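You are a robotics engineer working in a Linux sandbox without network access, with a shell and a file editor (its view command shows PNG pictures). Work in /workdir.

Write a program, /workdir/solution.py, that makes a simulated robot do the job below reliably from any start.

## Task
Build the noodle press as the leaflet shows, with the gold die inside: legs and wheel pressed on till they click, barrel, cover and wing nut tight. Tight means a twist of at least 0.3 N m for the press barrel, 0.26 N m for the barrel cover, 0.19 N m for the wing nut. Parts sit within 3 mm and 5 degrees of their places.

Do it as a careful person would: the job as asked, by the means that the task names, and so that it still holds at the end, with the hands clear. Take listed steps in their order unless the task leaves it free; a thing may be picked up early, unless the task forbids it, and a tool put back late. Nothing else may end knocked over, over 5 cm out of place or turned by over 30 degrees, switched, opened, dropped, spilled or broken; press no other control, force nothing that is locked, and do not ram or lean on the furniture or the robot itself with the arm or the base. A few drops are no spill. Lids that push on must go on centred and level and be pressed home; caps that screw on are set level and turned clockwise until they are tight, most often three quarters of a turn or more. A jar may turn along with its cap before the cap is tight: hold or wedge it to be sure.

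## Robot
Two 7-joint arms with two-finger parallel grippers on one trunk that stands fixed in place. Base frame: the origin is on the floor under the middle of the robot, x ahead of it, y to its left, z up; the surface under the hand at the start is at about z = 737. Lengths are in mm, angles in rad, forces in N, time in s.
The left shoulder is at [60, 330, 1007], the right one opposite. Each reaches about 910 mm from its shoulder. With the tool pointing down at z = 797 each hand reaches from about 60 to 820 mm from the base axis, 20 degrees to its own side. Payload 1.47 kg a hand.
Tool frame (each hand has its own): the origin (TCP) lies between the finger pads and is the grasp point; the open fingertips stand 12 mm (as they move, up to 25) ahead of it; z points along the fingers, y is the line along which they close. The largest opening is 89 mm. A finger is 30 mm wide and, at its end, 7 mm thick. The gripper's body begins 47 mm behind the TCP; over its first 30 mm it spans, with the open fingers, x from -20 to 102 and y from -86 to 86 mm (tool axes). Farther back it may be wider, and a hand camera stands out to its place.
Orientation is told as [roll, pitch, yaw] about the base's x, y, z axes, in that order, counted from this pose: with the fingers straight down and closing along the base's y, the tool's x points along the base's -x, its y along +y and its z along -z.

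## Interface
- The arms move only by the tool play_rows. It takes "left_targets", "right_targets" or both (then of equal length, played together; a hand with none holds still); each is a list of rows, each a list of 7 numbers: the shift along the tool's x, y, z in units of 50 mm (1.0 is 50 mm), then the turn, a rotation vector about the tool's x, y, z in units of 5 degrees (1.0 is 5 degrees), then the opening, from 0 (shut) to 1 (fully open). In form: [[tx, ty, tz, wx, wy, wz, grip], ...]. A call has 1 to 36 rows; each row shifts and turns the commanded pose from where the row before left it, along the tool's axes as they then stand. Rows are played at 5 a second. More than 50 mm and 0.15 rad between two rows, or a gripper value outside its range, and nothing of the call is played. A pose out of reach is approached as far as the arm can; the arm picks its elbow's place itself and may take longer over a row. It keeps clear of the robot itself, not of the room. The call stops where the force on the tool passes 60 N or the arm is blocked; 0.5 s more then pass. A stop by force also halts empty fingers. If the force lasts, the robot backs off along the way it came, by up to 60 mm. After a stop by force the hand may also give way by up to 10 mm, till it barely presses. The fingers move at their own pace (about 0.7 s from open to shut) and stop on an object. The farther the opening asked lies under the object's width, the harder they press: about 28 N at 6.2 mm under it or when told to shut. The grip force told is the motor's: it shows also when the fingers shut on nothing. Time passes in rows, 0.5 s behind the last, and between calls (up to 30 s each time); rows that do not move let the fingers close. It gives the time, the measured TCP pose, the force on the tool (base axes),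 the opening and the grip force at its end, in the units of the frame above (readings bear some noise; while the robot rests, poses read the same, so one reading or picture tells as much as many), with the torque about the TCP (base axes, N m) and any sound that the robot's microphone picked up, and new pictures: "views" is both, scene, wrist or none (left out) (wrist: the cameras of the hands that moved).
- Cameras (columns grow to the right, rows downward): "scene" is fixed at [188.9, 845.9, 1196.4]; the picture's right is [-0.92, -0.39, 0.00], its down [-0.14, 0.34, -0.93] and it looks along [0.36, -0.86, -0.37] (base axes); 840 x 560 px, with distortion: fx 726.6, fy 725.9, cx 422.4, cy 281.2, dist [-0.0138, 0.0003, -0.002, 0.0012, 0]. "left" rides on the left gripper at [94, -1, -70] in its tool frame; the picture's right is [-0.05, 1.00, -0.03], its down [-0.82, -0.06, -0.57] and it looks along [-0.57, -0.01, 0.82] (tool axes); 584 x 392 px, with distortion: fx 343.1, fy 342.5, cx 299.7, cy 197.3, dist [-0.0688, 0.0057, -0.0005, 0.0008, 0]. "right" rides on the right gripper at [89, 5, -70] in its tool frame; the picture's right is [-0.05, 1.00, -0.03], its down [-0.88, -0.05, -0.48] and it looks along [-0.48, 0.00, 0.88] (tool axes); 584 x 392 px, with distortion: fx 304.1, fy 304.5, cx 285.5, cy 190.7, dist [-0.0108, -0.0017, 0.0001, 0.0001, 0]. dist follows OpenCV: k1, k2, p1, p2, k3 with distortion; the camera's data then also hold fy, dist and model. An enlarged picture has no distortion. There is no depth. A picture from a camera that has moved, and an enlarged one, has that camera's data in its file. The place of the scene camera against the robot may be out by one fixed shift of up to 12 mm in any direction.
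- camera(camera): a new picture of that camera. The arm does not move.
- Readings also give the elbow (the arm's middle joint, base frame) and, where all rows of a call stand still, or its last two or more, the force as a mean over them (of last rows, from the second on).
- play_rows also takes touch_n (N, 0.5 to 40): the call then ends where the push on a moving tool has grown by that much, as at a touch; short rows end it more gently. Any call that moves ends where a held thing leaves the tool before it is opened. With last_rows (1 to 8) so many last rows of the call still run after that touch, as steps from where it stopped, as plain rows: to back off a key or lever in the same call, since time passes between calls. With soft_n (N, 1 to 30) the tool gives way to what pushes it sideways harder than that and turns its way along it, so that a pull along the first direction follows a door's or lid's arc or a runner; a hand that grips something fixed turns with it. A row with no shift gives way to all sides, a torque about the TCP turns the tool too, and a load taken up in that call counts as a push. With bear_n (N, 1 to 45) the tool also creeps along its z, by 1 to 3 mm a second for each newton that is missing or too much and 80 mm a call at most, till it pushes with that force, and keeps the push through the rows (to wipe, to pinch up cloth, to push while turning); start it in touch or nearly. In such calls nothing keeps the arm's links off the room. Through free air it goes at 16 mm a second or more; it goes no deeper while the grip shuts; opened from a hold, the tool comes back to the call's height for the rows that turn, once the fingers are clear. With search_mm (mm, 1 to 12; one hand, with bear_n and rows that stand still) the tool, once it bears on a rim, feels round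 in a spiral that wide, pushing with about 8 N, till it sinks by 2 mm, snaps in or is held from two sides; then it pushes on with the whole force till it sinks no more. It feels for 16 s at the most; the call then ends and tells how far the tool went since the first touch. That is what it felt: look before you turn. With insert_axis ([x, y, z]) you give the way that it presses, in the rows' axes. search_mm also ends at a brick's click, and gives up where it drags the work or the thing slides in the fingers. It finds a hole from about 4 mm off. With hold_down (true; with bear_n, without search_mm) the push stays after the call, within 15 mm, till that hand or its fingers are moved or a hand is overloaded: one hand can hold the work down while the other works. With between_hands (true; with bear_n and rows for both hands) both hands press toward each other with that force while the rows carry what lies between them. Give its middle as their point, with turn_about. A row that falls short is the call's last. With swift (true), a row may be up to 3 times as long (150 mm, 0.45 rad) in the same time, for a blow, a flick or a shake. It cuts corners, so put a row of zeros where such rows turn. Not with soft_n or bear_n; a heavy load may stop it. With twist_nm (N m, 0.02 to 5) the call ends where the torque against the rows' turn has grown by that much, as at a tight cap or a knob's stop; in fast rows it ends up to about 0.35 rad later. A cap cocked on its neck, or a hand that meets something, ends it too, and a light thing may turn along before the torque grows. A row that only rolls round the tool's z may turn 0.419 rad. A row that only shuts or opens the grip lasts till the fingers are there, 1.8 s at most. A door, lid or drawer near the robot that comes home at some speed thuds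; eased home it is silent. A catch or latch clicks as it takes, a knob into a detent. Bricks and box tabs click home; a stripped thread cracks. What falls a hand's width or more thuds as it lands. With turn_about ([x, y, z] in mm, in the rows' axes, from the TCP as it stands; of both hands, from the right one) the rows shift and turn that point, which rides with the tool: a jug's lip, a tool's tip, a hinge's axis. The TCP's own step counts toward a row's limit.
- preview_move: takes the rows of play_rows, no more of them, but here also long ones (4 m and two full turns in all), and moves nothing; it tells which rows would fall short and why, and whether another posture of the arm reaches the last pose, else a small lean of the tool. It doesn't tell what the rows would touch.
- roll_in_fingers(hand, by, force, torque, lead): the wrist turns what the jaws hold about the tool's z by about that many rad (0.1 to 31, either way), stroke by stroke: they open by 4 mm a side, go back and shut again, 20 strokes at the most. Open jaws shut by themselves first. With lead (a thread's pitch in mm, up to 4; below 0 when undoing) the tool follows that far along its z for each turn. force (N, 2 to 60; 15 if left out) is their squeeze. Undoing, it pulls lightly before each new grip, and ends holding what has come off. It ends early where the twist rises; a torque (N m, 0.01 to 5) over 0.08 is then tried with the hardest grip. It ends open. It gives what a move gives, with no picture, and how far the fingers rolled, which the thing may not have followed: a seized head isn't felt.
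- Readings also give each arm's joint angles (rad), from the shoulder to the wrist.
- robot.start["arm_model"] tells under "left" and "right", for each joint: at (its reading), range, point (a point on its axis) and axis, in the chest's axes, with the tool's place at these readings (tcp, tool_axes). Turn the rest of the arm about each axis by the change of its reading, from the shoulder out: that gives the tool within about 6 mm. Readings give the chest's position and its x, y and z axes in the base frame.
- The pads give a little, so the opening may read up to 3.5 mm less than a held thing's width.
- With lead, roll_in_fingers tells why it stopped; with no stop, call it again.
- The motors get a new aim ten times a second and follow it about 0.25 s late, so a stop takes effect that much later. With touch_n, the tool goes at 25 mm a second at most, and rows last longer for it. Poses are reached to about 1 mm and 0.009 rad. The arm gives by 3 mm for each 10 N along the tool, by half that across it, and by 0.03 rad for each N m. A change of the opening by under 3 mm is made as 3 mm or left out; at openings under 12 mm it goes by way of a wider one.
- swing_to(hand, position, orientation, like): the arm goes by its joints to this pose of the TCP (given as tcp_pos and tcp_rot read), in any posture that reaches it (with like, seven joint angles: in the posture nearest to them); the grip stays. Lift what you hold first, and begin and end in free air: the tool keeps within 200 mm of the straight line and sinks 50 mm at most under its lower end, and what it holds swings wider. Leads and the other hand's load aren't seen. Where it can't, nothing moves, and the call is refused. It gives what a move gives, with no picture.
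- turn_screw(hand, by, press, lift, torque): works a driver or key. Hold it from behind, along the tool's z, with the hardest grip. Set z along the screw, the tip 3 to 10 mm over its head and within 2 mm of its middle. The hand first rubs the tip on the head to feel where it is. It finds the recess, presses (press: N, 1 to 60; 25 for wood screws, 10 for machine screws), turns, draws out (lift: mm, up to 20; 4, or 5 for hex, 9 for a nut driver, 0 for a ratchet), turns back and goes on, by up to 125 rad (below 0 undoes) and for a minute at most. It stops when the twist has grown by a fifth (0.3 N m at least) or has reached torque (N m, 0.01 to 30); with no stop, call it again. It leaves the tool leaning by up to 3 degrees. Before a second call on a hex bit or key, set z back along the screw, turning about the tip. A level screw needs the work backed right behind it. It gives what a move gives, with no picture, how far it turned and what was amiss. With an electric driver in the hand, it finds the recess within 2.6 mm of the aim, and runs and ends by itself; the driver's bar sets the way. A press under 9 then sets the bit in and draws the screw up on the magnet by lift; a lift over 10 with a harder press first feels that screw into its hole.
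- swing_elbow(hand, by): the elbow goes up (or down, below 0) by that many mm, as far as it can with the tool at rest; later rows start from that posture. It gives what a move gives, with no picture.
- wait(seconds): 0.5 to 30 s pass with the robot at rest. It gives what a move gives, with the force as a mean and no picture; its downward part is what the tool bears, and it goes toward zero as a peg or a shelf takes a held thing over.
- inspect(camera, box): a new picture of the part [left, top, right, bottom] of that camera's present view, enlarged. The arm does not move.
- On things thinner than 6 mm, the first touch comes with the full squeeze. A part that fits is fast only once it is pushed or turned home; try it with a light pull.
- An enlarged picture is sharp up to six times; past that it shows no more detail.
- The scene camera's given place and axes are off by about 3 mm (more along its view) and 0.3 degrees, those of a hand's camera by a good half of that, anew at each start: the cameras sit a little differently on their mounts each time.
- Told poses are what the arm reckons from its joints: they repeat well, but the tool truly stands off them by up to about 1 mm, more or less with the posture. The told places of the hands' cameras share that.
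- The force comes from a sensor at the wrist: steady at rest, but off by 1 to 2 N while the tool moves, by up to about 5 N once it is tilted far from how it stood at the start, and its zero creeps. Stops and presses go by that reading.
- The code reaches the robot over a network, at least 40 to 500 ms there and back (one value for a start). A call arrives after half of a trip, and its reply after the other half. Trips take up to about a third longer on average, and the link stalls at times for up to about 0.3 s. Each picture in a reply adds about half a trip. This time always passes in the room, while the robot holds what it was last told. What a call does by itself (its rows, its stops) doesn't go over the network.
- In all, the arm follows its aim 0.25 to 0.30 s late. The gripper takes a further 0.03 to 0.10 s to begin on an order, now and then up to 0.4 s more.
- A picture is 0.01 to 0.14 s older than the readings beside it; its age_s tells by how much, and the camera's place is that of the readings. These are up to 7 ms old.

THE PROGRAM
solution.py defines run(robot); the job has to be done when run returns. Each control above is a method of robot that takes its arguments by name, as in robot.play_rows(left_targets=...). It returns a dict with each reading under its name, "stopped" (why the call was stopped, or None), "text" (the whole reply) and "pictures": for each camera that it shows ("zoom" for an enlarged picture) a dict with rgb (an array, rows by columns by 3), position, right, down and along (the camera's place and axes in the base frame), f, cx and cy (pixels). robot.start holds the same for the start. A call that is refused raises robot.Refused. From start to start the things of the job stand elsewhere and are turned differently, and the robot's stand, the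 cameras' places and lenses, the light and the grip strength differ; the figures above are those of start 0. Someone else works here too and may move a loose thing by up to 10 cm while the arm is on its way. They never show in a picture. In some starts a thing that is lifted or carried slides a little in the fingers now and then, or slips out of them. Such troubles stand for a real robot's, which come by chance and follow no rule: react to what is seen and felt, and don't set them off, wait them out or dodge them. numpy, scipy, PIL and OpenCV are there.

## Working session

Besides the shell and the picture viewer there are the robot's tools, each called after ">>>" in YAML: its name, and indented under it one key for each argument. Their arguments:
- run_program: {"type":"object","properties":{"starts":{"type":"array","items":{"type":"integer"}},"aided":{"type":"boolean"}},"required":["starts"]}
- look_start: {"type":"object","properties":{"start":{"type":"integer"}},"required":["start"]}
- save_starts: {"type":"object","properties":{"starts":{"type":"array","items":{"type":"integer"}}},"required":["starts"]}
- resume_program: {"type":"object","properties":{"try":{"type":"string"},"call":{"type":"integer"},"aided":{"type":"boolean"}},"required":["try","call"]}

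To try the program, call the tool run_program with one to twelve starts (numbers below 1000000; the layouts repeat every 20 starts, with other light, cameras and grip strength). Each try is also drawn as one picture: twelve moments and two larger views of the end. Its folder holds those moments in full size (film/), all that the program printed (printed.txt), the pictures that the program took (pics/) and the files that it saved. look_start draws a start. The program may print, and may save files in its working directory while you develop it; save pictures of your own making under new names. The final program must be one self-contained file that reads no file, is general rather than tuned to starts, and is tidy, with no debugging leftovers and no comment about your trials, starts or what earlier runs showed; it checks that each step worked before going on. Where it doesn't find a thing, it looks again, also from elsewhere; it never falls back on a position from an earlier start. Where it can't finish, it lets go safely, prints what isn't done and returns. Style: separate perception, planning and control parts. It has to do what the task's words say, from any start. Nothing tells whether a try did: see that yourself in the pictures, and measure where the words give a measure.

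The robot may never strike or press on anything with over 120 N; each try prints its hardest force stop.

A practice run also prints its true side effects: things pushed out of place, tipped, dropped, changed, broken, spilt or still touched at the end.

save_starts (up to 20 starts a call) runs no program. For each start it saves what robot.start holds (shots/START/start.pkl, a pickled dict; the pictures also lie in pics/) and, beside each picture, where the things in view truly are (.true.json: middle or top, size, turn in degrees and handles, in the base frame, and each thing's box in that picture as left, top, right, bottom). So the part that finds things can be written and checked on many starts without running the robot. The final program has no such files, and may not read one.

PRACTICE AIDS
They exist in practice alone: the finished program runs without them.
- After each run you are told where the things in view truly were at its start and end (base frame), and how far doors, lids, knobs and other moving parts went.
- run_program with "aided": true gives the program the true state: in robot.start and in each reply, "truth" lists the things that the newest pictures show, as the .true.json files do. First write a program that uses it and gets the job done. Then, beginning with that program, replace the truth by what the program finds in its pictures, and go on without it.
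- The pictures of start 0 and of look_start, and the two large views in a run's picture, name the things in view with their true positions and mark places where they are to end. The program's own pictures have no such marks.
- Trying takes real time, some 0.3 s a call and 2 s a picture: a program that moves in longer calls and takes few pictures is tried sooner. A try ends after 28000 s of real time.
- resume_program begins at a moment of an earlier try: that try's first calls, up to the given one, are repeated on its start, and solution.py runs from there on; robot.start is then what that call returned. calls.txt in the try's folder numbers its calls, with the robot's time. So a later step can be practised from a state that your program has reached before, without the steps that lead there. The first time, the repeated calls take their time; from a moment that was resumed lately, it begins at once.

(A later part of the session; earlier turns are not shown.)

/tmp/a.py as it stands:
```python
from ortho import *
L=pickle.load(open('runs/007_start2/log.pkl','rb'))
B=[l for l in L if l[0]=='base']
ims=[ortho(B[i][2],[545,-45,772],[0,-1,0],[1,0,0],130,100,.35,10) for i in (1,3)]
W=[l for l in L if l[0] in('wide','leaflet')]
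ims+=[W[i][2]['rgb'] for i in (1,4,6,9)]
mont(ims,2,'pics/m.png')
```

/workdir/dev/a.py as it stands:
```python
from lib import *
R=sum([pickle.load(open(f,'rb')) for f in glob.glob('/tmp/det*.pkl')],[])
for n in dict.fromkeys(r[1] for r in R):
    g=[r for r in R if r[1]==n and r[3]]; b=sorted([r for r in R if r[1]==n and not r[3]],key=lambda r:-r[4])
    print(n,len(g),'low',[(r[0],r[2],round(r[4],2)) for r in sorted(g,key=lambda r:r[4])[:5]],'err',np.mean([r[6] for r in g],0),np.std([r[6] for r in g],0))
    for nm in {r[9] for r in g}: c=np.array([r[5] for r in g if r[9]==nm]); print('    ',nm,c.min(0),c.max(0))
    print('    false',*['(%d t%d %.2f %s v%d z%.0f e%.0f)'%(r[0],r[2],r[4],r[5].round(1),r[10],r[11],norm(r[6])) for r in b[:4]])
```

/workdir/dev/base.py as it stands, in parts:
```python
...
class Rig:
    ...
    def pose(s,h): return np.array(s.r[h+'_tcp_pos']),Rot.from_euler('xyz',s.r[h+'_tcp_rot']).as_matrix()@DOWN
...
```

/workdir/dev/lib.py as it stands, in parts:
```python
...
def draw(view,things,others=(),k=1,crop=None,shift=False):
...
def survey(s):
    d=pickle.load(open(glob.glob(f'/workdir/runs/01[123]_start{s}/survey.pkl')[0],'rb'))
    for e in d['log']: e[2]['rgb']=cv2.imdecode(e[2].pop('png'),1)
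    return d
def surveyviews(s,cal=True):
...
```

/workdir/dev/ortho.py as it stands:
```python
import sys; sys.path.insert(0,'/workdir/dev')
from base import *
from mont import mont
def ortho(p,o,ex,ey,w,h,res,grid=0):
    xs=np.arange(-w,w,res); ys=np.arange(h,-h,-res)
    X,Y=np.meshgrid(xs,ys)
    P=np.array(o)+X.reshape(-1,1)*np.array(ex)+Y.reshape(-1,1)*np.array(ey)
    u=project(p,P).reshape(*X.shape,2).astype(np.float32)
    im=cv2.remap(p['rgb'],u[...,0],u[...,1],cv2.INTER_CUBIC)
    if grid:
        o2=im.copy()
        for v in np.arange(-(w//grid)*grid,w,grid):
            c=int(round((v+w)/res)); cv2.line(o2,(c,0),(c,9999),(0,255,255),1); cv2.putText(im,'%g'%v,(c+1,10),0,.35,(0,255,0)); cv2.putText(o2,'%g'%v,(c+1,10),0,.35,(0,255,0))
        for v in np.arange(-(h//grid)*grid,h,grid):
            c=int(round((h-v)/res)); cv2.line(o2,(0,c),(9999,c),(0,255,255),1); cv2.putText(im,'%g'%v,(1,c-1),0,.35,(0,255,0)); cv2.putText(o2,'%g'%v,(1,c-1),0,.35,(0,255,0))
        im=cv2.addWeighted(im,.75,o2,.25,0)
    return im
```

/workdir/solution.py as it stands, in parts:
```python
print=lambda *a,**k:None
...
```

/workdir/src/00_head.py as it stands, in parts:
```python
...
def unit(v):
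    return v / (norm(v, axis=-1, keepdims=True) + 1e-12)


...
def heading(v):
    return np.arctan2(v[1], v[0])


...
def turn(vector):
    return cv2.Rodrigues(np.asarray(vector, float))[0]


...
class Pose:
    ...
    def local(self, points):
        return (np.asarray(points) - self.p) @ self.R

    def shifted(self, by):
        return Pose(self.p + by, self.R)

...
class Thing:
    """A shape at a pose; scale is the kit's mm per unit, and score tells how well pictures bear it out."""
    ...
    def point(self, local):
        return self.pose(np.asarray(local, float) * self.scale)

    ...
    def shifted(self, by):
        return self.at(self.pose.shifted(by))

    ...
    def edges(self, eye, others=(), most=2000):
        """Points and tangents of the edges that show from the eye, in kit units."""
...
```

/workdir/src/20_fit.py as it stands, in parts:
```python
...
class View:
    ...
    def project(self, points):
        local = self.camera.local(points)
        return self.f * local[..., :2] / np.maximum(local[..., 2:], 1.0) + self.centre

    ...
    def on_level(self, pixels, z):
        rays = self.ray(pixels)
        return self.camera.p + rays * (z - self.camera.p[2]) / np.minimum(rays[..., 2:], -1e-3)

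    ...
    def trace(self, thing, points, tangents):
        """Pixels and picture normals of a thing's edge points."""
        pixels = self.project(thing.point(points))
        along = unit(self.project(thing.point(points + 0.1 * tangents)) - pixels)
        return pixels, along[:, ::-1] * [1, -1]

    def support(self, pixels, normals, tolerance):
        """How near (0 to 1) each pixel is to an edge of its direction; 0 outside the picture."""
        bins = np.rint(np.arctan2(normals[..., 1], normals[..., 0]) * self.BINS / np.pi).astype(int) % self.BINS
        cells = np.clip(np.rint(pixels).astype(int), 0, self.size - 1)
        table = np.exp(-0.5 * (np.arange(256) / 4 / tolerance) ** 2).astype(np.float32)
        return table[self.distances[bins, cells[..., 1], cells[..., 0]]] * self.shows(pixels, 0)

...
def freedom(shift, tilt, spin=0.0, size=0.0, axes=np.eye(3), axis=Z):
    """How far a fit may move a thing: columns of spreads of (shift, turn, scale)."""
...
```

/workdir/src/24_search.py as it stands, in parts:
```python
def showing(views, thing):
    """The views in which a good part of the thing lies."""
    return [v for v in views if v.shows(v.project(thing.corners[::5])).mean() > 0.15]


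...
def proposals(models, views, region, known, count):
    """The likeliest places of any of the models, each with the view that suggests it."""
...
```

```bash
cd /workdir && cat dev/base.py dev/ex1.py dev/ex2.py; ls runs/012_start2 runs/012_start2/* | head -60
```

```text
import numpy as np, cv2, pickle, time
from scipy.spatial.transform import Rotation as Rot
DOWN=np.diag([-1.,1,-1])
def rz(a): return Rot.from_rotvec([0,0,a]).as_matrix()
def ry(a): return Rot.from_rotvec([0,a,0]).as_matrix()
def rx(a): return Rot.from_rotvec([a,0,0]).as_matrix()
def project(p,P):
    d=np.atleast_2d(P)-p['position']; z=d@p['along']; x=d@p['right']/z; y=d@p['down']/z
    if 'dist' in p:
        k1,k2,p1,p2,k3=p['dist']; r=x*x+y*y; g=1+k1*r+k2*r*r
        x,y=x*g+2*p1*x*y+p2*(r+2*x*x),y*g+p1*(r+2*y*y)+2*p2*x*y
    return np.c_[p['f']*x+p['cx'],p.get('fy',p['f'])*y+p['cy']]
class Rig:
    def __init__(s,robot):
        s.robot=robot; s.r=dict(robot.start); s.grip={'left':1.,'right':1.}; s.log=[]
        s.mount={}
        for h in ('left','right'):
            p=robot.start['pictures'].get(h) if robot.start.get('pictures') else None
            if p is None: p=s.call('camera',camera=h)['pictures'][h]
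            t,R=s.pose(h)
            s.mount[h]=dict(p,position=R.T@(p['position']-t),**{k:R.T@p[k] for k in('right','down','along')})
    def call(s,name,**k):
        r=getattr(s.robot,name)(**k); s.r.update(r); return r
    def pose(s,h): return np.array(s.r[h+'_tcp_pos']),Rot.from_euler('xyz',s.r[h+'_tcp_rot']).as_matrix()@DOWN
    def rows(s,h,pos,R,grip=None,step=45,turn=.14):
        p0,R0=s.pose(h); g=s.grip[h] if grip is None else grip; s.grip[h]=g
        w=Rot.from_matrix(R0.T@R).as_rotvec(); d=np.array(pos)-p0
        n=int(max(1,np.ceil(np.linalg.norm(d)/step),np.ceil(np.linalg.norm(w)/turn)))
        return [[*((R0@Rot.from_rotvec(w*i/n).as_matrix()).T@d/n/50).tolist(),*(w/n/np.radians(5)).tolist(),g] for i in range(n)]
    def go(s,h,pos,R,grip=None,step=45,turn=.14,show=True,**k):
        rows=s.rows(h,pos,R,grip,step,turn)
        for i in range(0,len(rows),36):
            r=s.call('play_rows',**{h+'_targets':rows[i:i+36]},**k)
        p,Q=s.pose(h)
        if show: print('go',h,np.round(pos,1),'err',np.round(p-pos,1),np.round(Rot.from_matrix(Q@R.T).as_rotvec(),3),r['stopped'],r['clock'],r[h+'_contact_force'],r[h+'_joint angles'],r[h+'_grip_width'])
        return r
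    def cam(s,h):
        t,R=s.pose(h); m=s.mount[h]
        return dict(m,position=t+R@m['position'],**{k:R@m[k] for k in('right','down','along')})
    def zoom(s,h,P,rad,tag=''):
        c=s.cam(h) if h!='scene' else s.scene; u=project(c,P)[0]; q=rad*c['f']/((np.array(P)-c['position'])@c['along'])
        H,W=c['rgb'].shape[:2]
        b=[int(max(0,u[0]-q)),int(max(0,u[1]-q)),int(min(W,u[0]+q)),int(min(H,u[1]+q))]
        r=s.call('inspect',camera=h,box=b); p=r['pictures']['zoom']
        s.log.append((tag,h,p,s.pose(h) if h!='scene' else None)); return p
    def aim(s,h,P,dist,R,up=0.25):
        m=s.mount[h]; d=m['along']-up*m['down']; d/=np.linalg.norm(d)
        return np.array(P)-R@(m['position']+d*dist)
D=np.pi/180
def tip(w): return 12+np.sqrt(55**2-(35.465-(88.8-w)/2)**2)-42.04
class Ex(Rig):
    def __init__(s,robot):
        super().__init__(robot); s.cmd={h:Rig.pose(s,h) for h in('left','right')}
        s.grip={h:(0 if robot.start[h+'_grip_force']>10 else robot.start[h+'_grip_width']/88.8) for h in s.cmd}
    def yaw(s,h):
        q=s.r[h+'_joint angles']; p,R=s.cmd[h]; sg=1 if h=='left' else -1
        y=np.arctan2(-R[0,1],R[1,1]); guess=np.arctan2(p[1]-sg*330,p[0]-60)+sg*(q[6]+np.pi)
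        return y+2*np.pi*np.round((guess-y)/2/np.pi), np.arctan2(R[2,0],-R[2,2])
    def mv(s,h,pos,yaw=None,lean=None,w=None,step=45,turn=.14,hold=0,say='',about=None,**k):
        p0,R0=s.cmd[h]; y0,l0=s.yaw(h); y1=y0 if yaw is None else yaw*D; l1=l0 if lean is None else lean*D
        if lean is None: l1=round(l0/D/5)*5*D
        if w is not None: s.grip[h]=w/88.8
        pos=p0 if pos is None else np.array(pos,float)
        n=int(max(1,np.ceil(np.linalg.norm(pos-p0)/step),np.ceil(np.hypot(y1-y0,l1-l0)/turn)))
        rows=[]; p,R=p0,R0
        for i in range(1,n+1):
            t=i/n; q=p0+(pos-p0)*t; Q=rz(y0+(y1-y0)*t)@ry(l0+(l1-l0)*t)@DOWN
            if about is not None: q=about+rz((y1-y0)*t)@(q-about)
            rows.append([*(R.T@(q-p)/50).tolist(),*(Rot.from_matrix(R.T@Q).as_rotvec()/5/D).tolist(),min(1,s.grip[h])]); p,R=q,Q
        rows+=[[0,0,0,0,0,0,min(1,s.grip[h])]]*hold
        for i in range(0,len(rows),36):
            r=s.call('play_rows',**{h+'_targets':rows[i:i+36]},**k)
            if r['stopped']: break
        m,M=s.pose(h); s.cmd[h]=(p,R)
        if r['stopped'] or 'bear_n' in k or 'soft_n' in k: s.cmd[h]=(m,M)
        elif np.linalg.norm(r[h+'_contact_force'])<4 and (np.linalg.norm(m-p)>1.6 or np.linalg.norm(M-R)>.018): s.cmd[h]=(m,M)
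        if say or r['stopped'] or np.linalg.norm(m-p)>2: s.say(h,say,r,'err',np.round(m-p,1))
        return r
    def say(s,h,tag,r,*a):
        ex={k:v for k,v in r.items() if not k.startswith(('left_','right_','chest')) and k not in('text','truth','pictures','clock') and v is not None and 'joints allow' not in k}
        print(r['clock'],tag,r[h+'_tcp_pos'],r[h+'_tcp_rot'],*a,'F',r[h+'_contact_force'],'T',r[h+'_wrist_torque'],'w',r[h+'_grip_width'],r[h+'_grip_force'],ex)
    def still(s,h,n,say='',**k):
        r=s.call('play_rows',**{h+'_targets':[[0,0,0,0,0,0,min(1,s.grip[h])]]*n},**k)
        if 'bear_n' in k or r['stopped']:
            m,M=s.pose(h); s.cmd[h]=(m,M)
        if say: s.say(h,say,r)
        return r
    def up(s,h,z=1030,**k): return s.mv(h,[*s.cmd[h][0][:2],z],**k)
    def watch(s,h,P,lean=-35,d=340):
        sg=1 if h=='left' else -1; R=rz(sg*290*D)@ry(lean*D)@DOWN
        s.mv(h,s.aim(h,P,d,R,0.0),sg*290,lean,88.8)
    def pick(s,h,c,ztip,w,yaw,sq=0,op=12,ztop=900):
        s.mv(h,[c[0],c[1],max(ztop,s.cmd[h][0][2])],yaw,0,min(88.8,w+op)); s.mv(h,[c[0],c[1],ztip+tip(w)+30],hold=1)
        s.mv(h,[c[0],c[1],ztip+tip(w)],step=5,touch_n=6,say='down'); s.mv(h,None,w=sq,hold=2,say='shut')
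        s.up(h,ztip+tip(w)+20,step=6); s.up(h,ztop,say='lift')
    def tr(s,n):
        print('   truth',[(t['centre'],t['yaw'],t['tilt'],{k:v for k,v in t.items() if k not in('name','centre','size','yaw','tilt','foot_top_z','box')}) for t in s.r.get('truth',[]) if t['name']==n and (n!='press leg' or t['centre'][1]<30)])
    def shots(s,h,n,P,rad):
        for c in (h,'left' if h=='right' else 'right'):
            try: s.zoom(c,P,rad,n)
            except s.robot.Refused as e: print(e)
        s.tr(n); pickle.dump(s.log,open('log.pkl','wb'))
S=1.177; B=np.array([520.9,-51,772.]); RB=rz(-93.95*D)
def bp(x,y,z=0): return B+RB@np.array([x,y,z])*S
def put(g,h,n,P,above,w,yaw,H,rad,bear=0,search=0,op=10,gap=18,ztop=900):
    z=P[2]+above+tip(w)
    g.mv(h,[P[0],P[1],max(g.cmd[h][0][2],z+gap)],yaw); g.mv(h,[P[0],P[1],z+gap],hold=5,say=n+' hover')
    g.shots(h,n,P+[0,0,gap+H/2-5],rad)
    g.mv(h,[P[0],P[1],z-6],step=1.5,touch_n=3,say='touch (aim %.1f)'%z); g.still(h,3,'rest')
    if search: g.still(h,10,'search',bear_n=bear,search_mm=search)
    elif bear: g.still(h,15,'bear',bear_n=bear)
    if bear: g.still(h,2,'after'); g.mv(h,g.cmd[h][0]+np.array(g.r[h+'_contact_force'])*[.15,.15,.3],hold=2,say='ease')
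    if op:
        g.mv(h,None,w=w+op,say='open'); g.up(h,max(ztop,z+80),hold=3); g.shots(h,n,P+[0,0,H/2],rad)
import json
def run(robot):
    t0=time.time(); g=Ex(robot); meta=[]
    T={}
    def note(r):
        for t in r.get('truth',[]): T[(t['name'],tuple(np.round(np.array(t['centre'])/5)))]=t
    note(robot.start)
    def insp(h,box,tag):
        r=g.call('inspect',camera=h,box=[float(b) for b in box]); p=dict(r['pictures']['zoom']); note(r)
        p['png']=cv2.imencode('.png',p.pop('rgb'))[1]
        meta.append((tag,h,p,g.pose(h),g.r[h+'_grip_width']))
    def at(h,P,rad,tag):
        c=g.cam(h); u=project(c,P)[0]; q=rad*c['f']/((np.array(P)-c['position'])@c['along']); q=min(q,194)
        u=np.clip(u,[1.5*q,q],[583-1.5*q,391-q]); insp(h,[u[0]-1.5*q,u[1]-q,u[0]+1.5*q,u[1]+q],tag)
    def tiles(h,tag):
        for j in range(3):
            for i in range(3): insp(h,[i*187,j*125.5,i*187+209,j*125.5+140],tag)
    get=lambda n:[t for t in T.values() if t['name']==n]
    pl=np.array(get('collar plate')[0]['centre']); legs=np.mean([t['centre'] for t in get('press leg')],0); dies=np.mean([t['centre'] for t in T.values() if 'die' in t['name']],0)
    ring=np.array([(legs[0]+dies[0])/2+135,(legs[1]+dies[1])/2,pl[2]-8])
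    def swing(h,pos,yaw,lean):
        sg=1 if h=='left' else -1; R=rz(yaw*D)@ry(lean*D)@DOWN; sh=np.array([60,330*sg,1007.]); pos=np.array(pos,float)
        for _ in range(5):
            w=pos-247*R[:,2]-sh; a=w-R[:,2]*(w@R[:,2]); w=w-76*a/np.linalg.norm(a)
            if np.linalg.norm(w)>625: pos[:2]-=w[:2]/np.linalg.norm(w[:2])*(np.linalg.norm(w)-624)
        hd=np.arctan2(w[1],w[0]); j7=(sg*(yaw*D-hd))%(2*np.pi)-np.pi; far=(np.linalg.norm(w)-400)/250
        c0=g.r['clock']
        try: r=g.call('swing_to',hand=h,position=pos.tolist(),orientation=Rot.from_matrix(R@DOWN).as_euler('xyz').tolist(),like=[-sg*hd,-.2+far,0,2-1.4*far,0,1.4,float(np.clip(j7,-3,3))])
        except robot.Refused as e: print('refused',h,pos,yaw,lean,e); return
        g.cmd[h]=g.pose(h); print('swing',h,pos.round(),yaw,lean,round(r['clock']-c0,1),'hd',round(-sg*hd,2),round(j7,2),r[h+'_joint angles'],r['stopped'],np.round(g.pose(h)[0]-pos,1))
    for h,sg in(('left',1),('right',-1)): swing(h,ring+[-140,200*sg,310],25*sg,0)
    g.call('wait',seconds=.5)
    for h in('left','right'):
        tiles(h,'A')
        p,R=g.pose(h)
        for sy in(1,-1): at(h,p+R@[3,sy*47,0],27,'finger')
    for h,sg in(('left',1),('right',-1)):
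        R=rz(np.pi)@ry(25*D)@DOWN
        swing(h,ring+[120,200*sg,370]-R@[92,0,-70],180*sg,25)
    g.call('wait',seconds=.5)
    for h in('left','right'): tiles(h,'B')
    print('survey done',g.r['clock'],time.time()-t0)
    for n,rad in(('wing nut',32),('press barrel',65)):
        if not get(n): continue
        t=get(n)[0]; c=np.array(t['centre'])
        if n=='press barrel' and t['tilt']<30: continue
        h='left' if c[1]>60 else 'right'; sg=1 if h=='left' else -1; o='left' if sg<0 else 'right'
        if abs(g.pose(o)[0][1]-c[1])<330: swing(o,[400,-sg*400,1080],-sg*180,0)
        for yaw in(120,220):
            R=rz(sg*yaw*D)@ry(10*D)@DOWN; swing(h,g.aim(h,c,285,R,0),sg*yaw,10); g.call('wait',seconds=.5); at(h,c,rad,n)
    pickle.dump(dict(log=meta,truth=list(T.values()),start={k:v for k,v in robot.start.items()}),open('survey.pkl','wb'))
    print('done',g.r['clock'],time.time()-t0,t0)
runs/012_start2/calls.txt
runs/012_start2/film.png
runs/012_start2/printed.txt
runs/012_start2/solution.py
runs/012_start2/survey.pkl

runs/012_start2:
calls.txt
film
film.png
pics
printed.txt
solution.py
survey.pkl

runs/012_start2/film:
00_0s.png
01_5s.png
02_5s.png
03_11s.png
04_19s.png
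05_24s.png
06_24s.png
07_29s.png
08_35s.png
09_40s.png
10_40s.png
11_42s.png

runs/012_start2/pics:
000_left.json
000_left.png
000_right.json
000_right.png
000_scene.json
000_scene.png
005_zoom.json
005_zoom.png
006_zoom.json
006_zoom.png
007_zoom.json
007_zoom.png
008_zoom.json
008_zoom.png
009_zoom.json
009_zoom.png
010_zoom.json
010_zoom.png
011_zoom.json
011_zoom.png
012_zoom.json
012_zoom.png
013_zoom.json
013_zoom.png
014_zoom.json
014_zoom.png
015_zoom.json
015_zoom.png
016_zoom.json
016_zoom.png
```

View /workdir/start0/pics/000_scene.png

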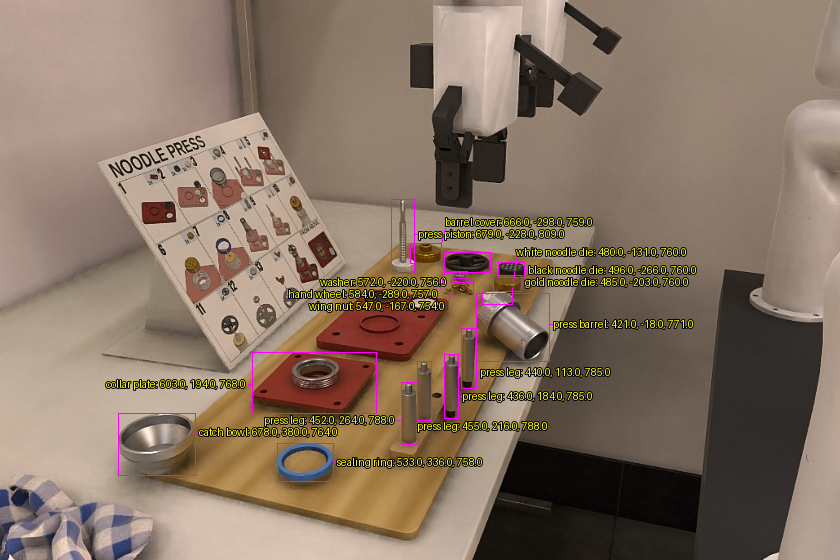

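```bash
cd /workdir && export OMP_NUM_THREADS=1 OPENBLAS_NUM_THREADS=1; rm -f /tmp/det*.pkl; (python dev/det.py 0 1 2 3 4 5 6 7 8 9 & python dev/det.py 10 11 12 13 14 15 16 17 18 19; wait); echo; python dev/a.py; ls runs/010_start2; tail -5 runs/010_start2/calls.txt; tail -30 runs/010_start2/solution.py
```

```text
10 16 13 | 0 15 17 | 1 16 13 | 11 14 23 | 2 16 13 | 12 14 25 | 3 14 21 | 13 15 18 | 4 14 20 | 14 15 18 | 5 16 13 | 15 16 14 | 6 15 21 | 16 14 20 | 7 16 15 | 17 15 16 | 8 15 18 | 18 16 13 | 9 16 13 | 19 14 21 | 
plate 20 low [(1, 0, 0.68), (12, 0, 0.72), (19, 0, 0.73), (17, 0, 0.74), (14, 0, 0.75)] err [-0.28  0.12 -0.39] [0.77 0.61 1.3 ]
     collar plate [ 0.38  0.13 -0.57] [ 0.6   0.45 -0.3 ]
    false (1 t0 0.28 [ 0.  -0.  -0.1] v2 z-7 e156) (7 t0 0.27 [ 0.  -0.  -0.1] v2 z-7 e151) (19 t0 0.26 [ 0.  -0.  -0.1] v2 z-6 e141) (8 t0 0.26 [ 0.   0.  -0.1] v2 z-3 e141)
wheel 20 low [(0, 0, 0.74), (10, 0, 0.75), (7, 0, 0.76), (19, 0, 0.77), (14, 0, 0.78)] err [ 0.1   0.26 -0.05] [0.62 0.83 1.01]
     hand wheel [-0.2   0.09 -0.98] [-0.04  0.44 -0.7 ]
    false (5 t0 0.35 [-0.  -0.  -0.5] v2 z-7 e723) (16 t0 0.33 [-0.2  0.3 -0.2] v2 z13 e710) (2 t0 0.33 [ 0.   0.  -0.3] v2 z20 e699) (4 t0 0.31 [-0.   0.  -0.3] v2 z20 e670)
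barrel 18 low [(14, 1, 0.39), (11, 1, 0.4), (4, 1, 0.44), (13, 1, 0.48), (18, 1, 0.5)] err [ 0.23 -0.25 -0.59] [0.62 1.24 1.18]
     press barrel [-0.22 -0.   -0.37] [0.02 0.29 0.01]
    false (17 t2 0.44 [-0.1  0.2 -0.3] v2 z-13 e9) (14 t2 0.41 [-0.1  0.2 -0.2] v3 z-10 e6) (14 t1 0.40 [-0.1  0.   0. ] v2 z-10 e492) (16 t1 0.38 [-0.  0. -0.] v1 z6 e544)
bowl 23 low [(6, 1, 0.37), (11, 0, 0.39), (8, 0, 0.42), (1, 0, 0.45), (12, 0, 0.63)] err [-0.42 -0.23 -0.18] [1.27 1.09 1.91]
     catch bowl [-0.25 -0.01 -0.37] [0.02 0.36 0.14]
    false (17 t0 0.33 [-0.1  0.1 -0.3] v2 z6 e443) (6 t0 0.32 [ 0.   0.  -0.3] v2 z-14 e12) (18 t0 0.30 [ 0.2 -0.8 -0.5] v2 z-23 e708) (4 t0 0.30 [ 0.1 -0.7 -0.3] v2 z-19 e666)
cover 20 low [(1, 0, 0.55), (14, 0, 0.56), (10, 0, 0.67), (7, 0, 0.69), (0, 0, 0.7)] err [ 0.17  0.1  -0.26] [0.85 0.81 1.56]
     barrel cover [ 0.03 -1.08 -1.03] [ 0.3  -0.51 -0.19]
    false (9 t0 0.45 [-0.   0.1 -0.1] v2 z-4 e694) (5 t0 0.42 [-0.   0.1 -0.1] v2 z-3 e690) (10 t0 0.42 [-0.   0.1 -0.1] v2 z-6 e692) (13 t0 0.41 [-0.   0.1 -0.1] v2 z-4 e695)
piston 20 low [(7, 0, 0.65), (11, 0, 0.66), (19, 0, 0.68), (17, 0, 0.69), (0, 0, 0.69)] err [-0.08  0.24  0.49] [0.65 0.85 0.98]
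     press piston [-0.18 -0.04 -0.15] [0.04 0.37 0.22]
    false (18 t0 0.33 [-0.2  0.3 -0.8] v2 z-1 e186) (6 t0 0.31 [ 0.2 -1.  -0.3] v1 z22 e173) (12 t0 0.31 [ 0.1 -0.7 -0.6] v3 z2 e252) (11 t0 0.31 [ 0. -0. -0.] v2 z20 e441)
ring 20 low [(19, 0, 0.7), (12, 0, 0.71), (5, 0, 0.73), (14, 0, 0.74), (4, 0, 0.74)] err [-0.23  0.03 -0.41] [0.57 0.68 1.26]
     sealing ring [-0.79  0.52 -0.21] [-0.58  0.83 -0.02]
    false (6 t0 0.42 [ 0.  -0.  -0.2] v2 z-1 e457) (12 t0 0.41 [ 0.  -0.  -0.2] v2 z13 e632) (18 t0 0.41 [ 0.   0.  -0.1] v2 z-13 e535) (18 t0 0.40 [ 0.   0.  -0.2] v2 z-8 e602)
die 60 low [(1, 0, 0.61), (6, 1, 0.63), (2, 0, 0.63), (4, 0, 0.64), (7, 0, 0.65)] err [0.5  0.2  0.19] [0.79 0.77 1.55]
     gold noodle die [ 0.02 -0.83 -0.37] [ 0.11 -0.27 -0.15]
     black noodle die [-0.24  0.24 -0.76] [-0.15  0.45 -0.54]
     white noodle die [-0.3   0.21  0.2 ] [-0.15  0.39  0.66]
    false (6 t0 0.63 [ 0.  -0.8 -0.2] v2 z1 e6) (16 t0 0.54 [-0.   0.  -0.1] v2 z-4 e256) (2 t0 0.40 [-0.   0.  -0.2] v3 z-5 e192) (9 t0 0.39 [ 0.  -0.  -0.2] v2 z-2 e224)
leg 73 low [(12, 0, 0.55), (1, 0, 0.56), (12, 0, 0.58), (1, 0, 0.6), (8, 0, 0.61)] err [ 0.21  0.11 -0.13] [0.78 0.58 1.31]
     press leg [-0.16 -0.12 -0.35] [0.05 0.3  0.02]
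    false (19 t0 0.63 [ 0.  -0.  -0.2] v3 z-5 e7) (3 t0 0.61 [-0.  -0.  -0.2] v3 z-5 e6) (6 t0 0.60 [ 0.  -0.1 -0.2] v2 z-8 e13) (8 t0 0.57 [-0.   0.  -0.1] v3 z-9 e12)
washer 20 low [(19, 0, 0.64), (1, 0, 0.66), (12, 0, 0.67), (16, 0, 0.68), (13, 0, 0.68)] err [ 0.16 -0.11 -1.22] [0.65 0.8  1.44]
     washer [-0.23  0.24  0.1 ] [-0.15  0.42  0.43]
    false (2 t0 0.53 [ 0.1 -0.2 -0.3] v2 z10 e495) (18 t0 0.51 [-0.1 -0.  -0.1] v2 z11 e206) (5 t0 0.49 [ 0.1 -0.2 -0.3] v2 z11 e475) (4 t0 0.47 [ 0.1 -0.2 -0.2] v3 z9 e460)
nut 14 low [(6, 1, 0.48), (15, 1, 0.53), (8, 1, 0.6), (14, 1, 0.62), (5, 1, 0.62)] err [-0.05 -0.13 -1.31] [1.04 0.79 1.75]
     wing nut [ 0.01 -0.85 -0.68] [ 0.19 -0.34 -0.1 ]
    false (11 t0 0.77 [ 0.2 -0.8 -0.6] v2 z-18 e11) (13 t1 0.67 [-0.1 -0.2  0.2] v1 z-10 e10) (13 t2 0.67 [-0.1 -0.2  0.2] v1 z-8 e8) (19 t1 0.52 [ 0.   0.  -1.7] v1 z2 e343)
calls.txt
film
film.png
log.pkl
pics
printed.txt
solution.py
450 990.5 s play_rows
451 992.7 s play_rows
452 993.0 s inspect
453 993.4 s inspect
454 993.8 s inspect
    g.still(h,10,'search',bear_n=5,search_mm=3); g.mv(h,[521.2,-51,950],step=4,touch_n=3,say='touch2'); g.mv(h,None,w=25); g.up(h,1040,hold=3); g.shots(h,n,np.array([521,-51,950]),50)
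    n='barrel cover'; g.pick(h,[562,-417],763,58,-94,ztop=1040); put(g,h,n,np.array([521.2,-51,921]),4,58,-20,25,60,op=0,gap=80)
    g.still(h,10,'search',bear_n=5,search_mm=3); g.shots(h,n,np.array([521,-51,940]),50)
    screw(n,58,.36,935,first=1,step=40)
    n='hand wheel'; g.up(h,1040); g.pick(h,[451,-370],771,27,-94,ztop=1040); put(g,h,n,np.array([521.2,-51,948]),12,27,-60,22,60,op=0,gap=48)
    g.still(h,10,'search',bear_n=8,search_mm=3); g.still(h,10,'bear',bear_n=20); g.mv(h,None,w=37); g.up(h,1050,hold=3); g.shots(h,n,np.array([521,-51,960]),50)
    n='washer'; g.pick(h,[455,-292],764.5,23.5,-94,ztop=1040); put(g,h,n,np.array([521.2,-51,970]),-1.5,23.5,-60,3,35,gap=25,bear=4)
    n='wing nut'; g.pick(h,[446.5,-252.3],760.5,36,-256,ztop=1060,op=10)
    g.zoom(h,g.pose(h)[0]-[0,0,18],30,n); g.tr(n)
    g.mv(h,[480,-150,1060],-160); g.mv(h,[480,-150,1060],-160,90,hold=3,say='leaned'); print(g.r['right_joint angles'])
    R=g.cmd[h][1]; P=np.array([521.2,-51,1015.])
    g.mv(h,P-R[:,2]*18.5,hold=4); g.shots(h,n,P-[0,0,15],35); print(g.r['right_joint angles'])
    c=[t['centre'] for t in g.r['truth'] if t['name']==n][0]
    g.mv(h,g.cmd[h][0]+[521.2-c[0],-51-c[1],-10],hold=2)
    g.mv(h,g.cmd[h][0]-[0,0,35],step=1.5,touch_n=2,say='touch'); g.shots(h,n,P-[0,0,25],35)
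    g.still(h,10,'search',bear_n=4,search_mm=3,insert_axis=[-1,0,0]); g.shots(h,n,P-[0,0,25],35)
    g.mv(h,None,w=46,say='open'); g.mv(h,g.cmd[h][0]-R[:,2]*40,step=10,hold=3); g.shots(h,n,P-[0,0,25],35)
    g.mv(h,[480,-100,1070]); g.mv(h,[521,-51,1070],lean=0); g.zoom('left',P,35,n)
    t=[t for t in g.r['truth'] if t['name']==n][0]; y=(t['yaw']+90+10)%180-190
    g.pick(h,[521.2,-51],t['centre'][2]-4,36,y,ztop=t['centre'][2]+60,sq=46)
    g.mv(h,[521.2,-51,t['centre'][2]-4+24],step=8); g.mv(h,None,w=0,hold=1,say='shut')
    for stroke in range(4):
        for k in range(6):
            r=g.mv(h,None,y-30*(k+1),turn=.07,bear_n=3,twist_nm=.28,say='turn')
            done=r['stopped'] or abs(r[h+'_wrist_torque'][2])>.28
            if done: break
        g.still(h,3,'held'); g.mv(h,None,w=50); g.shots(h,n,P-[0,0,35],35)
        if done: break
        g.mv(h,None,y); g.mv(h,None,w=0,hold=1,say='shut')
    g.up(h,1080,hold=3); g.shots(h,n,P-[0,0,35],35); g.zoom('left',bp(0,0,90),130,'all'); pickle.dump(g.log,open('log.pkl','wb'))
```

```bash
cd /workdir && export OMP_NUM_THREADS=1 OPENBLAS_NUM_THREADS=1; cat dev/truths.py; cat > dev/b.py <<'E'
from lib import *
st=pickle.load(open('shots/2/start.pkl','rb')); print(st['arm_model']); print([k for k in st])
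Bs=pickle.load(open('dev/bases.pkl','rb'))
TT={}
for s in range(20):
    d=pickle.load(open(glob.glob(f'/workdir/runs/01[123]_start{s}/survey.pkl')[0],'rb')); T=d['truth']; TT[s]=T
    D=lambda p:(round(norm(np.array(p[:2])-(60,330))),round(norm(np.array(p[:2])-(60,-330))))
    B=Pose(Bs[s][0],Bs[s][1])
    print(s,'ring',D(Bs[s][0]),'far',[(t['name'].split()[-1],*D(t['centre'])) for t in T if min(D(t['centre']))>660],'maxR',max(D(t['centre'])[1] for t in T),'back',[(t['name'].split()[-1],*B.local(t['centre'])[:2].round().tolist()) for t in T if B.local(t['centre'])[1]>85])
pickle.dump(TT,open('dev/truths.pkl','wb')); print(T[0])
E
python dev/b.py
```

```text
import json
def truth(s):
    T={}
    for c in ['scene','left','right']:
        for t in json.load(open(f'/workdir/shots/{s}/pics/000_{c}.true.json'))['things']:
            T[(t['name'],tuple(t['centre']))]=t
    return [T[k] for k in sorted(T)]
if __name__=='__main__':
  for n in ['press barrel','wing nut','catch bowl','barrel cover','hand wheel','press piston','collar plate']:
    print(n)
    print(' | '.join(f"{s}: {[int(x) for x in t['centre']]} y{t['yaw']:.0f} t{t['tilt']}" for s in range(20) for t in truth(s) if t['name']==n))
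  print([ (s,[t['size'][0] for t in truth(s) if t['name']=='collar plate'], len(truth(s))) for s in range(20)])
  print([(s,t['name'],t['tilt']) for s in range(20) for t in truth(s) if t['tilt'] and t['name'] not in('press barrel','wing nut')])
{'left': {'at': [1.27252, -0.41068, -0.71558, 1.99648, -0.26651, 1.46643, -2.51258], 'range': [[-3.05433, 3.05433], [-2.02458, 2.05949], [-3.05433, 3.05433], [-0.05236, 3.15905], [-3.05433, 3.05433], [-1.65806, 3.10669], [-3.05433, 3.05433]], 'point': [[60.0, 330.0, 0.0], [60.0, 330.0, 0.0], [25.6, 441.8, 268.6], [69.2, 417.2, 284.5], [363.2, 229.0, 323.1], [363.2, 229.0, 323.1], [424.7, 184.4, 226.1]], 'axis': [[0.0, 0.0, -1.0], [0.9558, 0.2939, 0.0], [0.1173, -0.3816, -0.9169], [0.5446, 0.7968, -0.2619], [-0.8048, 0.5843, 0.1043], [0.5875, 0.8092, 0.0], [0.0001, -0.0001, 1.0]], 'slides': [False, False, False, False, False, False, False], 'tcp': [424.6, 184.4, 76.3], 'tool_axes': [[-1.0, -0.001, 0.0001], [-0.001, 1.0, 0.0001], [-0.0001, 0.0001, -1.0]]}, 'right': {'at': [1.57987, -0.62291, -1.0088, 2.03575, -0.51766, 1.48475, -2.42409], 'range': [[-3.05433, 3.05433], [-2.02458, 2.05949], [-3.05433, 3.05433], [-0.05236, 3.15905], [-3.05433, 3.05433], [-1.65806, 3.10669], [-3.05433, 3.05433]], 'point': [[60.0, -330.0, 0.0], [60.0, -330.0, 0.0], [61.6, -500.9, 238.0], [105.8, -477.8, 254.3], [392.4, -278.5, 291.8], [392.4, -278.5, 291.8], [449.6, -228.5, 194.8]], 'axis': [[0.0, 0.0, 1.0], [-1.0, -0.0091, 0.0], [0.0053, -0.5834, 0.8122], [-0.5391, 0.6824, 0.4937], [0.7505, 0.6552, -0.0862], [-0.6576, 0.7533, 0.0008], [-0.0007, 0.0005, -1.0]], 'slides': [False, False, False, False, False, False, False], 'tcp': [449.5, -228.4, 45.0], 'tool_axes': [[-1.0, -0.0002, 0.0007], [-0.0002, 1.0, 0.0005], [-0.0007, 0.0005, -1.0]]}}
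['stopped', 'text', 'clock', 'left_tcp_pos', 'left_tcp_rot', 'left_contact_force', 'left_wrist_torque', 'left_grip_width', 'left_grip_force', 'left_joint angles', 'left_elbow', 'right_tcp_pos', 'right_tcp_rot', 'right_contact_force', 'right_wrist_torque', 'right_grip_width', 'right_grip_force', 'right_joint angles', 'right_elbow', 'chest position', 'chest axes', 'pictures', 'arm_model']
0 ring (623, 643) far [] maxR 941 back [('bowl', -354.0, 103.0)]
1 ring (748, 545) far [('bowl', 710, 827), ('cover', 1104, 672)] maxR 827 back [('bowl', -344.0, 133.0), ('cover', 377.0, 118.0)]
2 ring (597, 539) far [] maxR 866 back [('bowl', -355.0, 113.0)]
3 ring (696, 579) far [] maxR 783 back []
4 ring (697, 599) far [] maxR 855 back []
5 ring (666, 703) far [('barrel', 838, 688), ('cover', 932, 676)] maxR 876 back []
6 ring (719, 568) far [('bowl', 689, 871)] maxR 871 back [('bowl', -371.0, 116.0)]
7 ring (572, 592) far [] maxR 853 back []
8 ring (682, 585) far [('piston', 983, 664)] maxR 882 back [('bowl', -375.0, 125.0), ('piston', 314.0, 99.0)]
9 ring (713, 508) far [] maxR 661 back []
10 ring (735, 685) far [('bowl', 693, 924), ('plate', 686, 804), ('barrel', 882, 671), ('cover', 1028, 730)] maxR 924 back []
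11 ring (630, 568) far [] maxR 881 back [('bowl', -375.0, 127.0)]
12 ring (702, 570) far [('piston', 974, 661), ('cover', 1031, 662)] maxR 815 back [('bowl', -318.0, 107.0), ('piston', 267.0, 111.0), ('cover', 351.0, 95.0)]
13 ring (597, 513) far [] maxR 771 back [('cover', 360.0, 94.0)]
14 ring (590, 653) far [('cover', 919, 680)] maxR 874 back [('cover', 362.0, 120.0)]
15 ring (652, 535) far [] maxR 760 back []
16 ring (710, 552) far [] maxR 696 back [('piston', 291.0, 118.0)]
17 ring (570, 578) far [] maxR 862 back [('bowl', -314.0, 101.0), ('piston', 267.0, 97.0), ('nut', 73.0, 101.0)]
18 ring (557, 561) far [] maxR 773 back [('cover', 339.0, 89.0)]
19 ring (713, 612) far [('bowl', 674, 889)] maxR 889 back [('piston', 236.0, 96.0), ('cover', 375.0, 87.0)]
{'name': 'catch bowl', 'centre': [730.0, 255.0, 760.0], 'size': [73.0, 73.0, 35.0], 'yaw': -75.0, 'tilt': 0, 'foot_top_z': [742.0, 777.0]}
```

```bash
cd /workdir && export OMP_NUM_THREADS=1 OPENBLAS_NUM_THREADS=1; cat > dev/b.py <<'E'
from lib import *
Bs=pickle.load(open('dev/bases.pkl','rb')); SC=pickle.load(open('dev/scales.pkl','rb'))
for s in map(int,sys.argv[1:]):
    V,T=surveyviews(s); sc=SC[s]; floor=[t for t in T if t['name']=='press piston'][0]['foot_top_z'][0]
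    base=Thing(BASE,Pose(np.r_[Bs[s][0][:2],floor+11*sc],Bs[s][1]),sc); W=V['A']+V['B']
    base=fit(base,showing(W,base),freedom([2,2,.01],0,.02),3,slack=.8)
    out=[]
    for tag in 'AB':
      G=[];N=[]
      for v in V[tag]:
        p,n,w=v.edgels; g=base.pose.local(v.on_level(p,floor)); t=unit(base.pose.local(v.on_level(p+n[:,::-1]*[1,-1],floor))-g); G.append(g[w>.9]); N.append(t[w>.9])
      G=np.vstack(G);N=np.vstack(N)
      for k,lo,hi in((0,-420,-300),(0,350,470),(1,-225,-160),(1,80,124),(1,-270,-228)):
        c=G[(abs(N[:,k])<.1)&(abs(G[:,0])<480)&(G[:,1]>-280)&(G[:,1]<130)][:,k]; h,e=np.histogram(c,np.arange(lo,hi,.5)); h=ndimage.gaussian_filter1d(h*1.,1.5); out.append(e[h.argmax()] if h.max()>15 else np.nan)
    t0=time.time()
    region=lambda P,m:(np.abs(base.pose.local(P)[...,:2]-(0,280))<(450+7*m,170+m)).all(-1)
    M=[Thing(LEAFLET,Pose(Z*(floor-10),base.pose.R@turn(Z*a)),1.) for a in np.arange(-20,21,2)*DEG]
    F=sorted([fit(g,W+V['start'],freedom([10,10,8],[.03,.001,0],.05,axes=g.pose.R),0,slack=1.5,coarse=12) for g,v in proposals(M,V['start'],region,[base],2)],key=lambda f:-f.score)
    print(s,round(sc,3),np.round(out),np.round(np.array(out)[[0,1,3,7]]/sc),'|',[(round(f.score,2),*base.pose.local(f.pose.p).round().tolist(),round(heading(base.pose.R.T@f.pose.R[:,0])/DEG),round(f.tilt/DEG)) for f in F[:2]],round(time.time()-t0,1))
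E
(python dev/b.py 0 1 2 3 4 5 6 7 8 9 > /tmp/o1 & python dev/b.py 10 11 12 13 14 15 16 17 18 19 >/tmp/o2; wait); cat /tmp/o1 /tmp/o2
```

```text
0 1.148 [-371.  388. -180.  114. -258. -371.  390. -180.  114.   nan] [-323.  338.   99. -156.] | [(0.6, 52.0, 171.0, -23.0, 3, 2), (0.19, 416.0, 312.0, -19.0, 5, 1)] 0.5
1 1.118 [-362.  382. -178.  108. -229. -360.  380. -177.  110.   nan] [-323.  342.   97. -158.] | [(0.76, 79.0, 171.0, -17.0, 7, 2), (0.51, 19.0, 346.0, -20.0, 7, 1)] 0.4
2 1.178 [-380.  400. -186.  116. -229. -382.  400. -217.  118.   nan] [-323.  339.   99. -184.] | [(0.67, -60.0, 326.0, -16.0, 8, 0), (0.27, -29.0, 164.0, -22.0, 13, 0)] 0.6
3 1.168 [-378.  398. -184.  117. -270. -376.  396. -184.  115.   nan] [-324.  341.  100. -158.] | [(0.55, 44.0, 374.0, -24.0, 5, 1), (0.24, -132.0, 365.0, -32.0, 6, 1)] 0.4
4 1.171 [-381.  400. -185.  116. -229. -380.  400. -184.  116.   nan] [-325.  342.   99. -157.] | [(0.23, 271.0, 115.0, -26.0, 0, 1)] 0.3
5 1.17 [-380.  400. -185.  116. -229. -379.  398. -184.  116.   nan] [-324.  342.   99. -157.] | [(0.6, -17.0, 123.0, -26.0, 0, 1), (0.42, -124.0, 362.0, -24.0, 2, 0)] 0.7
6 1.113 [-360.  380. -176.  111. -264. -362.  380. -175.  111.   nan] [-324.  342.  100. -157.] | [(0.43, -167.0, 335.0, -21.0, -9, 0), (0.27, -74.0, 304.0, -20.0, -16, 0)] 0.6
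7 1.172 [-382.  400. -186.  116. -231. -380.  398. -184.  116.   nan] [-326.  341.   99. -157.] | [(0.53, -48.0, 180.0, -23.0, -11, 1), (0.12, 53.0, 62.0, -24.0, 19, 0)] 0.5
8 1.113 [-362.  379. -176.  110. -244. -362.  380. -176.  110.   nan] [-325.  341.   99. -158.] | [(0.39, 114.0, 371.0, -21.0, 4, 0), (0.15, 88.0, 63.0, -21.0, 1, 2)] 0.6
9 1.2 [-388.  406. -190.  118. -229. -388.  407. -220.  119. -260.] [-324.  339.   98. -183.] | [(0.41, 85.0, 327.0, -25.0, 3, 0), (0.13, -67.0, 48.0, -20.0, -9, 1)] 0.5
10 1.18 [-382.  403. -187.  115. -229. -382.  402. -185.  118.   nan] [-324.  342.   97. -157.] | [(0.47, -339.0, 117.0, -24.0, 5, 1), (0.39, 104.0, 335.0, -21.0, 0, 1)] 0.7
11 1.129 [-366.  384. -178.  112. -245. -366.  384. -219.  113.   nan] [-324.  340.   99. -194.] | [] 0.1
12 1.18 [-383.  402. -188.  117. -230. -382.  402. -184.  118.   nan] [-325.  341.   99. -156.] | [(0.36, 69.0, 144.0, -20.0, -4, 0), (0.19, -17.0, 267.0, -17.0, -4, 1)] 0.5
13 1.149 [-370.  390. -181.  113. -258. -371.  391. -182.  113.   nan] [-323.  340.   98. -158.] | [(0.53, -39.0, 164.0, -20.0, -3, 4), (0.29, -33.0, 176.0, -23.0, 0, 1)] 0.6
14 1.122 [-365.  382. -178.  111. -246. -364.  383. -176.  112.   nan] [-325.  341.   99. -156.] | [(0.58, 19.0, 331.0, -24.0, -2, 0), (0.55, 19.0, 332.0, -20.0, -1, 0)] 0.5
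15 1.168 [-380.  398. -184.  116. -257. -379.  398. -220.  115.   nan] [-325.  341.   99. -188.] | [] 0.1
16 1.19 [-386.  404. -188.  119. -229. -388.  406. -186.  118.   nan] [-324.  339.  100. -157.] | [(0.59, -18.0, 327.0, -24.0, -3, 1), (0.54, -135.0, 331.0, -20.0, -3, 0)] 0.5
17 1.17 [-378.  398. -183.  117. -229. -379.  400. -184.  116.   nan] [-323.  340.  100. -157.] | [(0.92, 35.0, 180.0, -23.0, 0, 2), (0.65, 36.0, 187.0, -21.0, 0, 1)] 0.4
18 1.12 [-364.  382. -176.  112. -264. -364.  380. -218.  111.   nan] [-325.  342.  100. -195.] | [(0.73, 93.0, 321.0, -23.0, -8, 1), (0.58, 81.0, 322.0, -22.0, -7, 0)] 0.5
19 1.161 [-376.  396. -184.  114. -230. -374.  393. -182.  114.   nan] [-324.  341.   99. -157.] | [(0.38, 36.0, 348.0, -19.0, -1, 1), (0.24, 91.0, 66.0, -23.0, 0, 2)] 0.8
```

```bash
cd /workdir && export OMP_NUM_THREADS=1 OPENBLAS_NUM_THREADS=1; cat > dev/b.py <<'E'
from lib import *
Bs=pickle.load(open('dev/bases.pkl','rb')); SC=pickle.load(open('dev/scales.pkl','rb'))
for s in map(int,sys.argv[1:]):
    V,T=surveyviews(s); sc=SC[s]; floor=[t for t in T if t['name']=='press piston'][0]['foot_top_z'][0]
    base=Thing(BASE,Pose(np.r_[Bs[s][0][:2],floor+11*sc],Bs[s][1]),sc); W=V['A']+V['B']
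    t0=time.time()
    M=[Thing(LEAFLET,base.pose@Pose(np.array([0,190,-20*sc]),turn(Z*a)),1.) for a in np.arange(-20,21,1)*DEG]
    sh=np.array([(x,y,0) for x in range(-250,251,8) for y in range(-70,101,3)])@base.pose.R.T; C=[]
    for m in M:
        P,Tn=m.edges(base.pose.p+300*Z,most=60); mer=0
        for v in V['A']: mer=mer+v.support(v.project(m.point(P)+sh[:,None]),v.trace(m,P,Tn)[1],8).mean(1)
        C.append(replace(m.shifted(sh[mer.argmax()]),score=mer.max()))
    C.sort(key=lambda c:-c.score)
    F=sorted([fit(g,V['A'],freedom([10,10,2],[.02,.001,0],.05,axes=g.pose.R),0,slack=1.5,coarse=6) for g in C[:4]],key=lambda f:-f.score)
    print(s,round(C[0].score,2),[(round(f.score,2),*base.pose.local(f.pose.p).round().tolist(),round(heading(base.pose.R.T@f.pose.R[:,0])/DEG),round(f.tilt/DEG)) for f in F[:2]],round(time.time()-t0,1))
    pickle.dump((F[0].pose.p,F[0].pose.R),open(f'/tmp/leaf{s}.pkl','wb'))
    cv2.imwrite(f'/tmp/leaf{s}.png',np.hstack([draw(v,[F[0]],k=1.01)[:300] for v in V['start']])[...,::-1])
E
(python dev/b.py 0 1 2 3 4 5 6 7 8 9 > /tmp/o1 & python dev/b.py 10 11 12 13 14 15 16 17 18 19 >/tmp/o2; wait); cat /tmp/o1 /tmp/o2
```

```text
0 1.06 [(0.85, 52.0, 177.0, -22.0, 4, 0), (0.83, 51.0, 177.0, -21.0, 4, 1)] 9.7
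1 0.82 [(0.79, 71.0, 181.0, -21.0, 7, 1), (0.53, 78.0, 183.0, -24.0, 10, 2)] 8.1
2 0.9 [(0.79, -34.0, 187.0, -23.0, 8, 0), (0.74, -35.0, 188.0, -24.0, 8, 0)] 8.3
3 0.87 [(0.91, 52.0, 171.0, -21.0, 5, 2), (0.91, 52.0, 171.0, -21.0, 5, 2)] 8.2
4 1.01 [(0.76, 0.0, 180.0, -24.0, 10, 0), (0.76, -1.0, 192.0, -24.0, 11, 0)] 8.5
5 0.98 [(0.74, -10.0, 161.0, -22.0, 0, 2), (0.58, -12.0, 165.0, -24.0, 0, 0)] 8.2
6 0.8 [(0.8, -92.0, 176.0, -22.0, -9, 0), (0.77, -91.0, 177.0, -22.0, -9, 0)] 8.4
7 0.91 [(0.89, -47.0, 190.0, -20.0, -10, 2), (0.72, -48.0, 190.0, -21.0, -10, 1)] 8.2
8 0.74 [(0.92, 116.0, 173.0, -20.0, 4, 2), (0.83, 124.0, 183.0, -21.0, 4, 2)] 7.7
9 1.01 [(0.49, 39.0, 172.0, -25.0, 2, 1), (0.48, 39.0, 172.0, -25.0, 2, 1)] 8.2
10 0.97 [(0.66, 70.0, 151.0, -21.0, 5, 2), (0.62, 69.0, 149.0, -21.0, 5, 2)] 9.8
11 0.81 [(0.77, -3.0, 146.0, -22.0, 2, 1), (0.71, -11.0, 119.0, -25.0, 0, 2)] 8.1
12 0.94 [(0.76, -18.0, 166.0, -22.0, -1, 1), (0.71, -11.0, 153.0, -22.0, -2, 2)] 8.0
13 1.04 [(0.94, -43.0, 164.0, -21.0, -6, 2), (0.91, -43.0, 161.0, -21.0, -5, 2)] 8.2
14 0.96 [(0.78, 18.0, 164.0, -22.0, -1, 1), (0.53, 12.0, 162.0, -21.0, 0, 1)] 8.3
15 0.87 [(0.89, -33.0, 143.0, -21.0, 2, 2), (0.88, -33.0, 143.0, -21.0, 2, 2)] 7.8
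16 0.86 [(0.24, 175.0, 136.0, -24.0, -12, 1), (0.23, 173.0, 128.0, -23.0, -14, 0)] 8.4
17 1.01 [(0.9, 34.0, 181.0, -21.0, 0, 2), (0.89, 33.0, 181.0, -21.0, 0, 2)] 8.5
18 1.01 [(0.64, 15.0, 167.0, -23.0, -8, 0), (0.4, 93.0, 155.0, -22.0, -9, 0)] 7.8
19 0.9 [(0.8, 107.0, 169.0, -20.0, 0, 2), (0.79, 107.0, 169.0, -21.0, 0, 2)] 8.3
```

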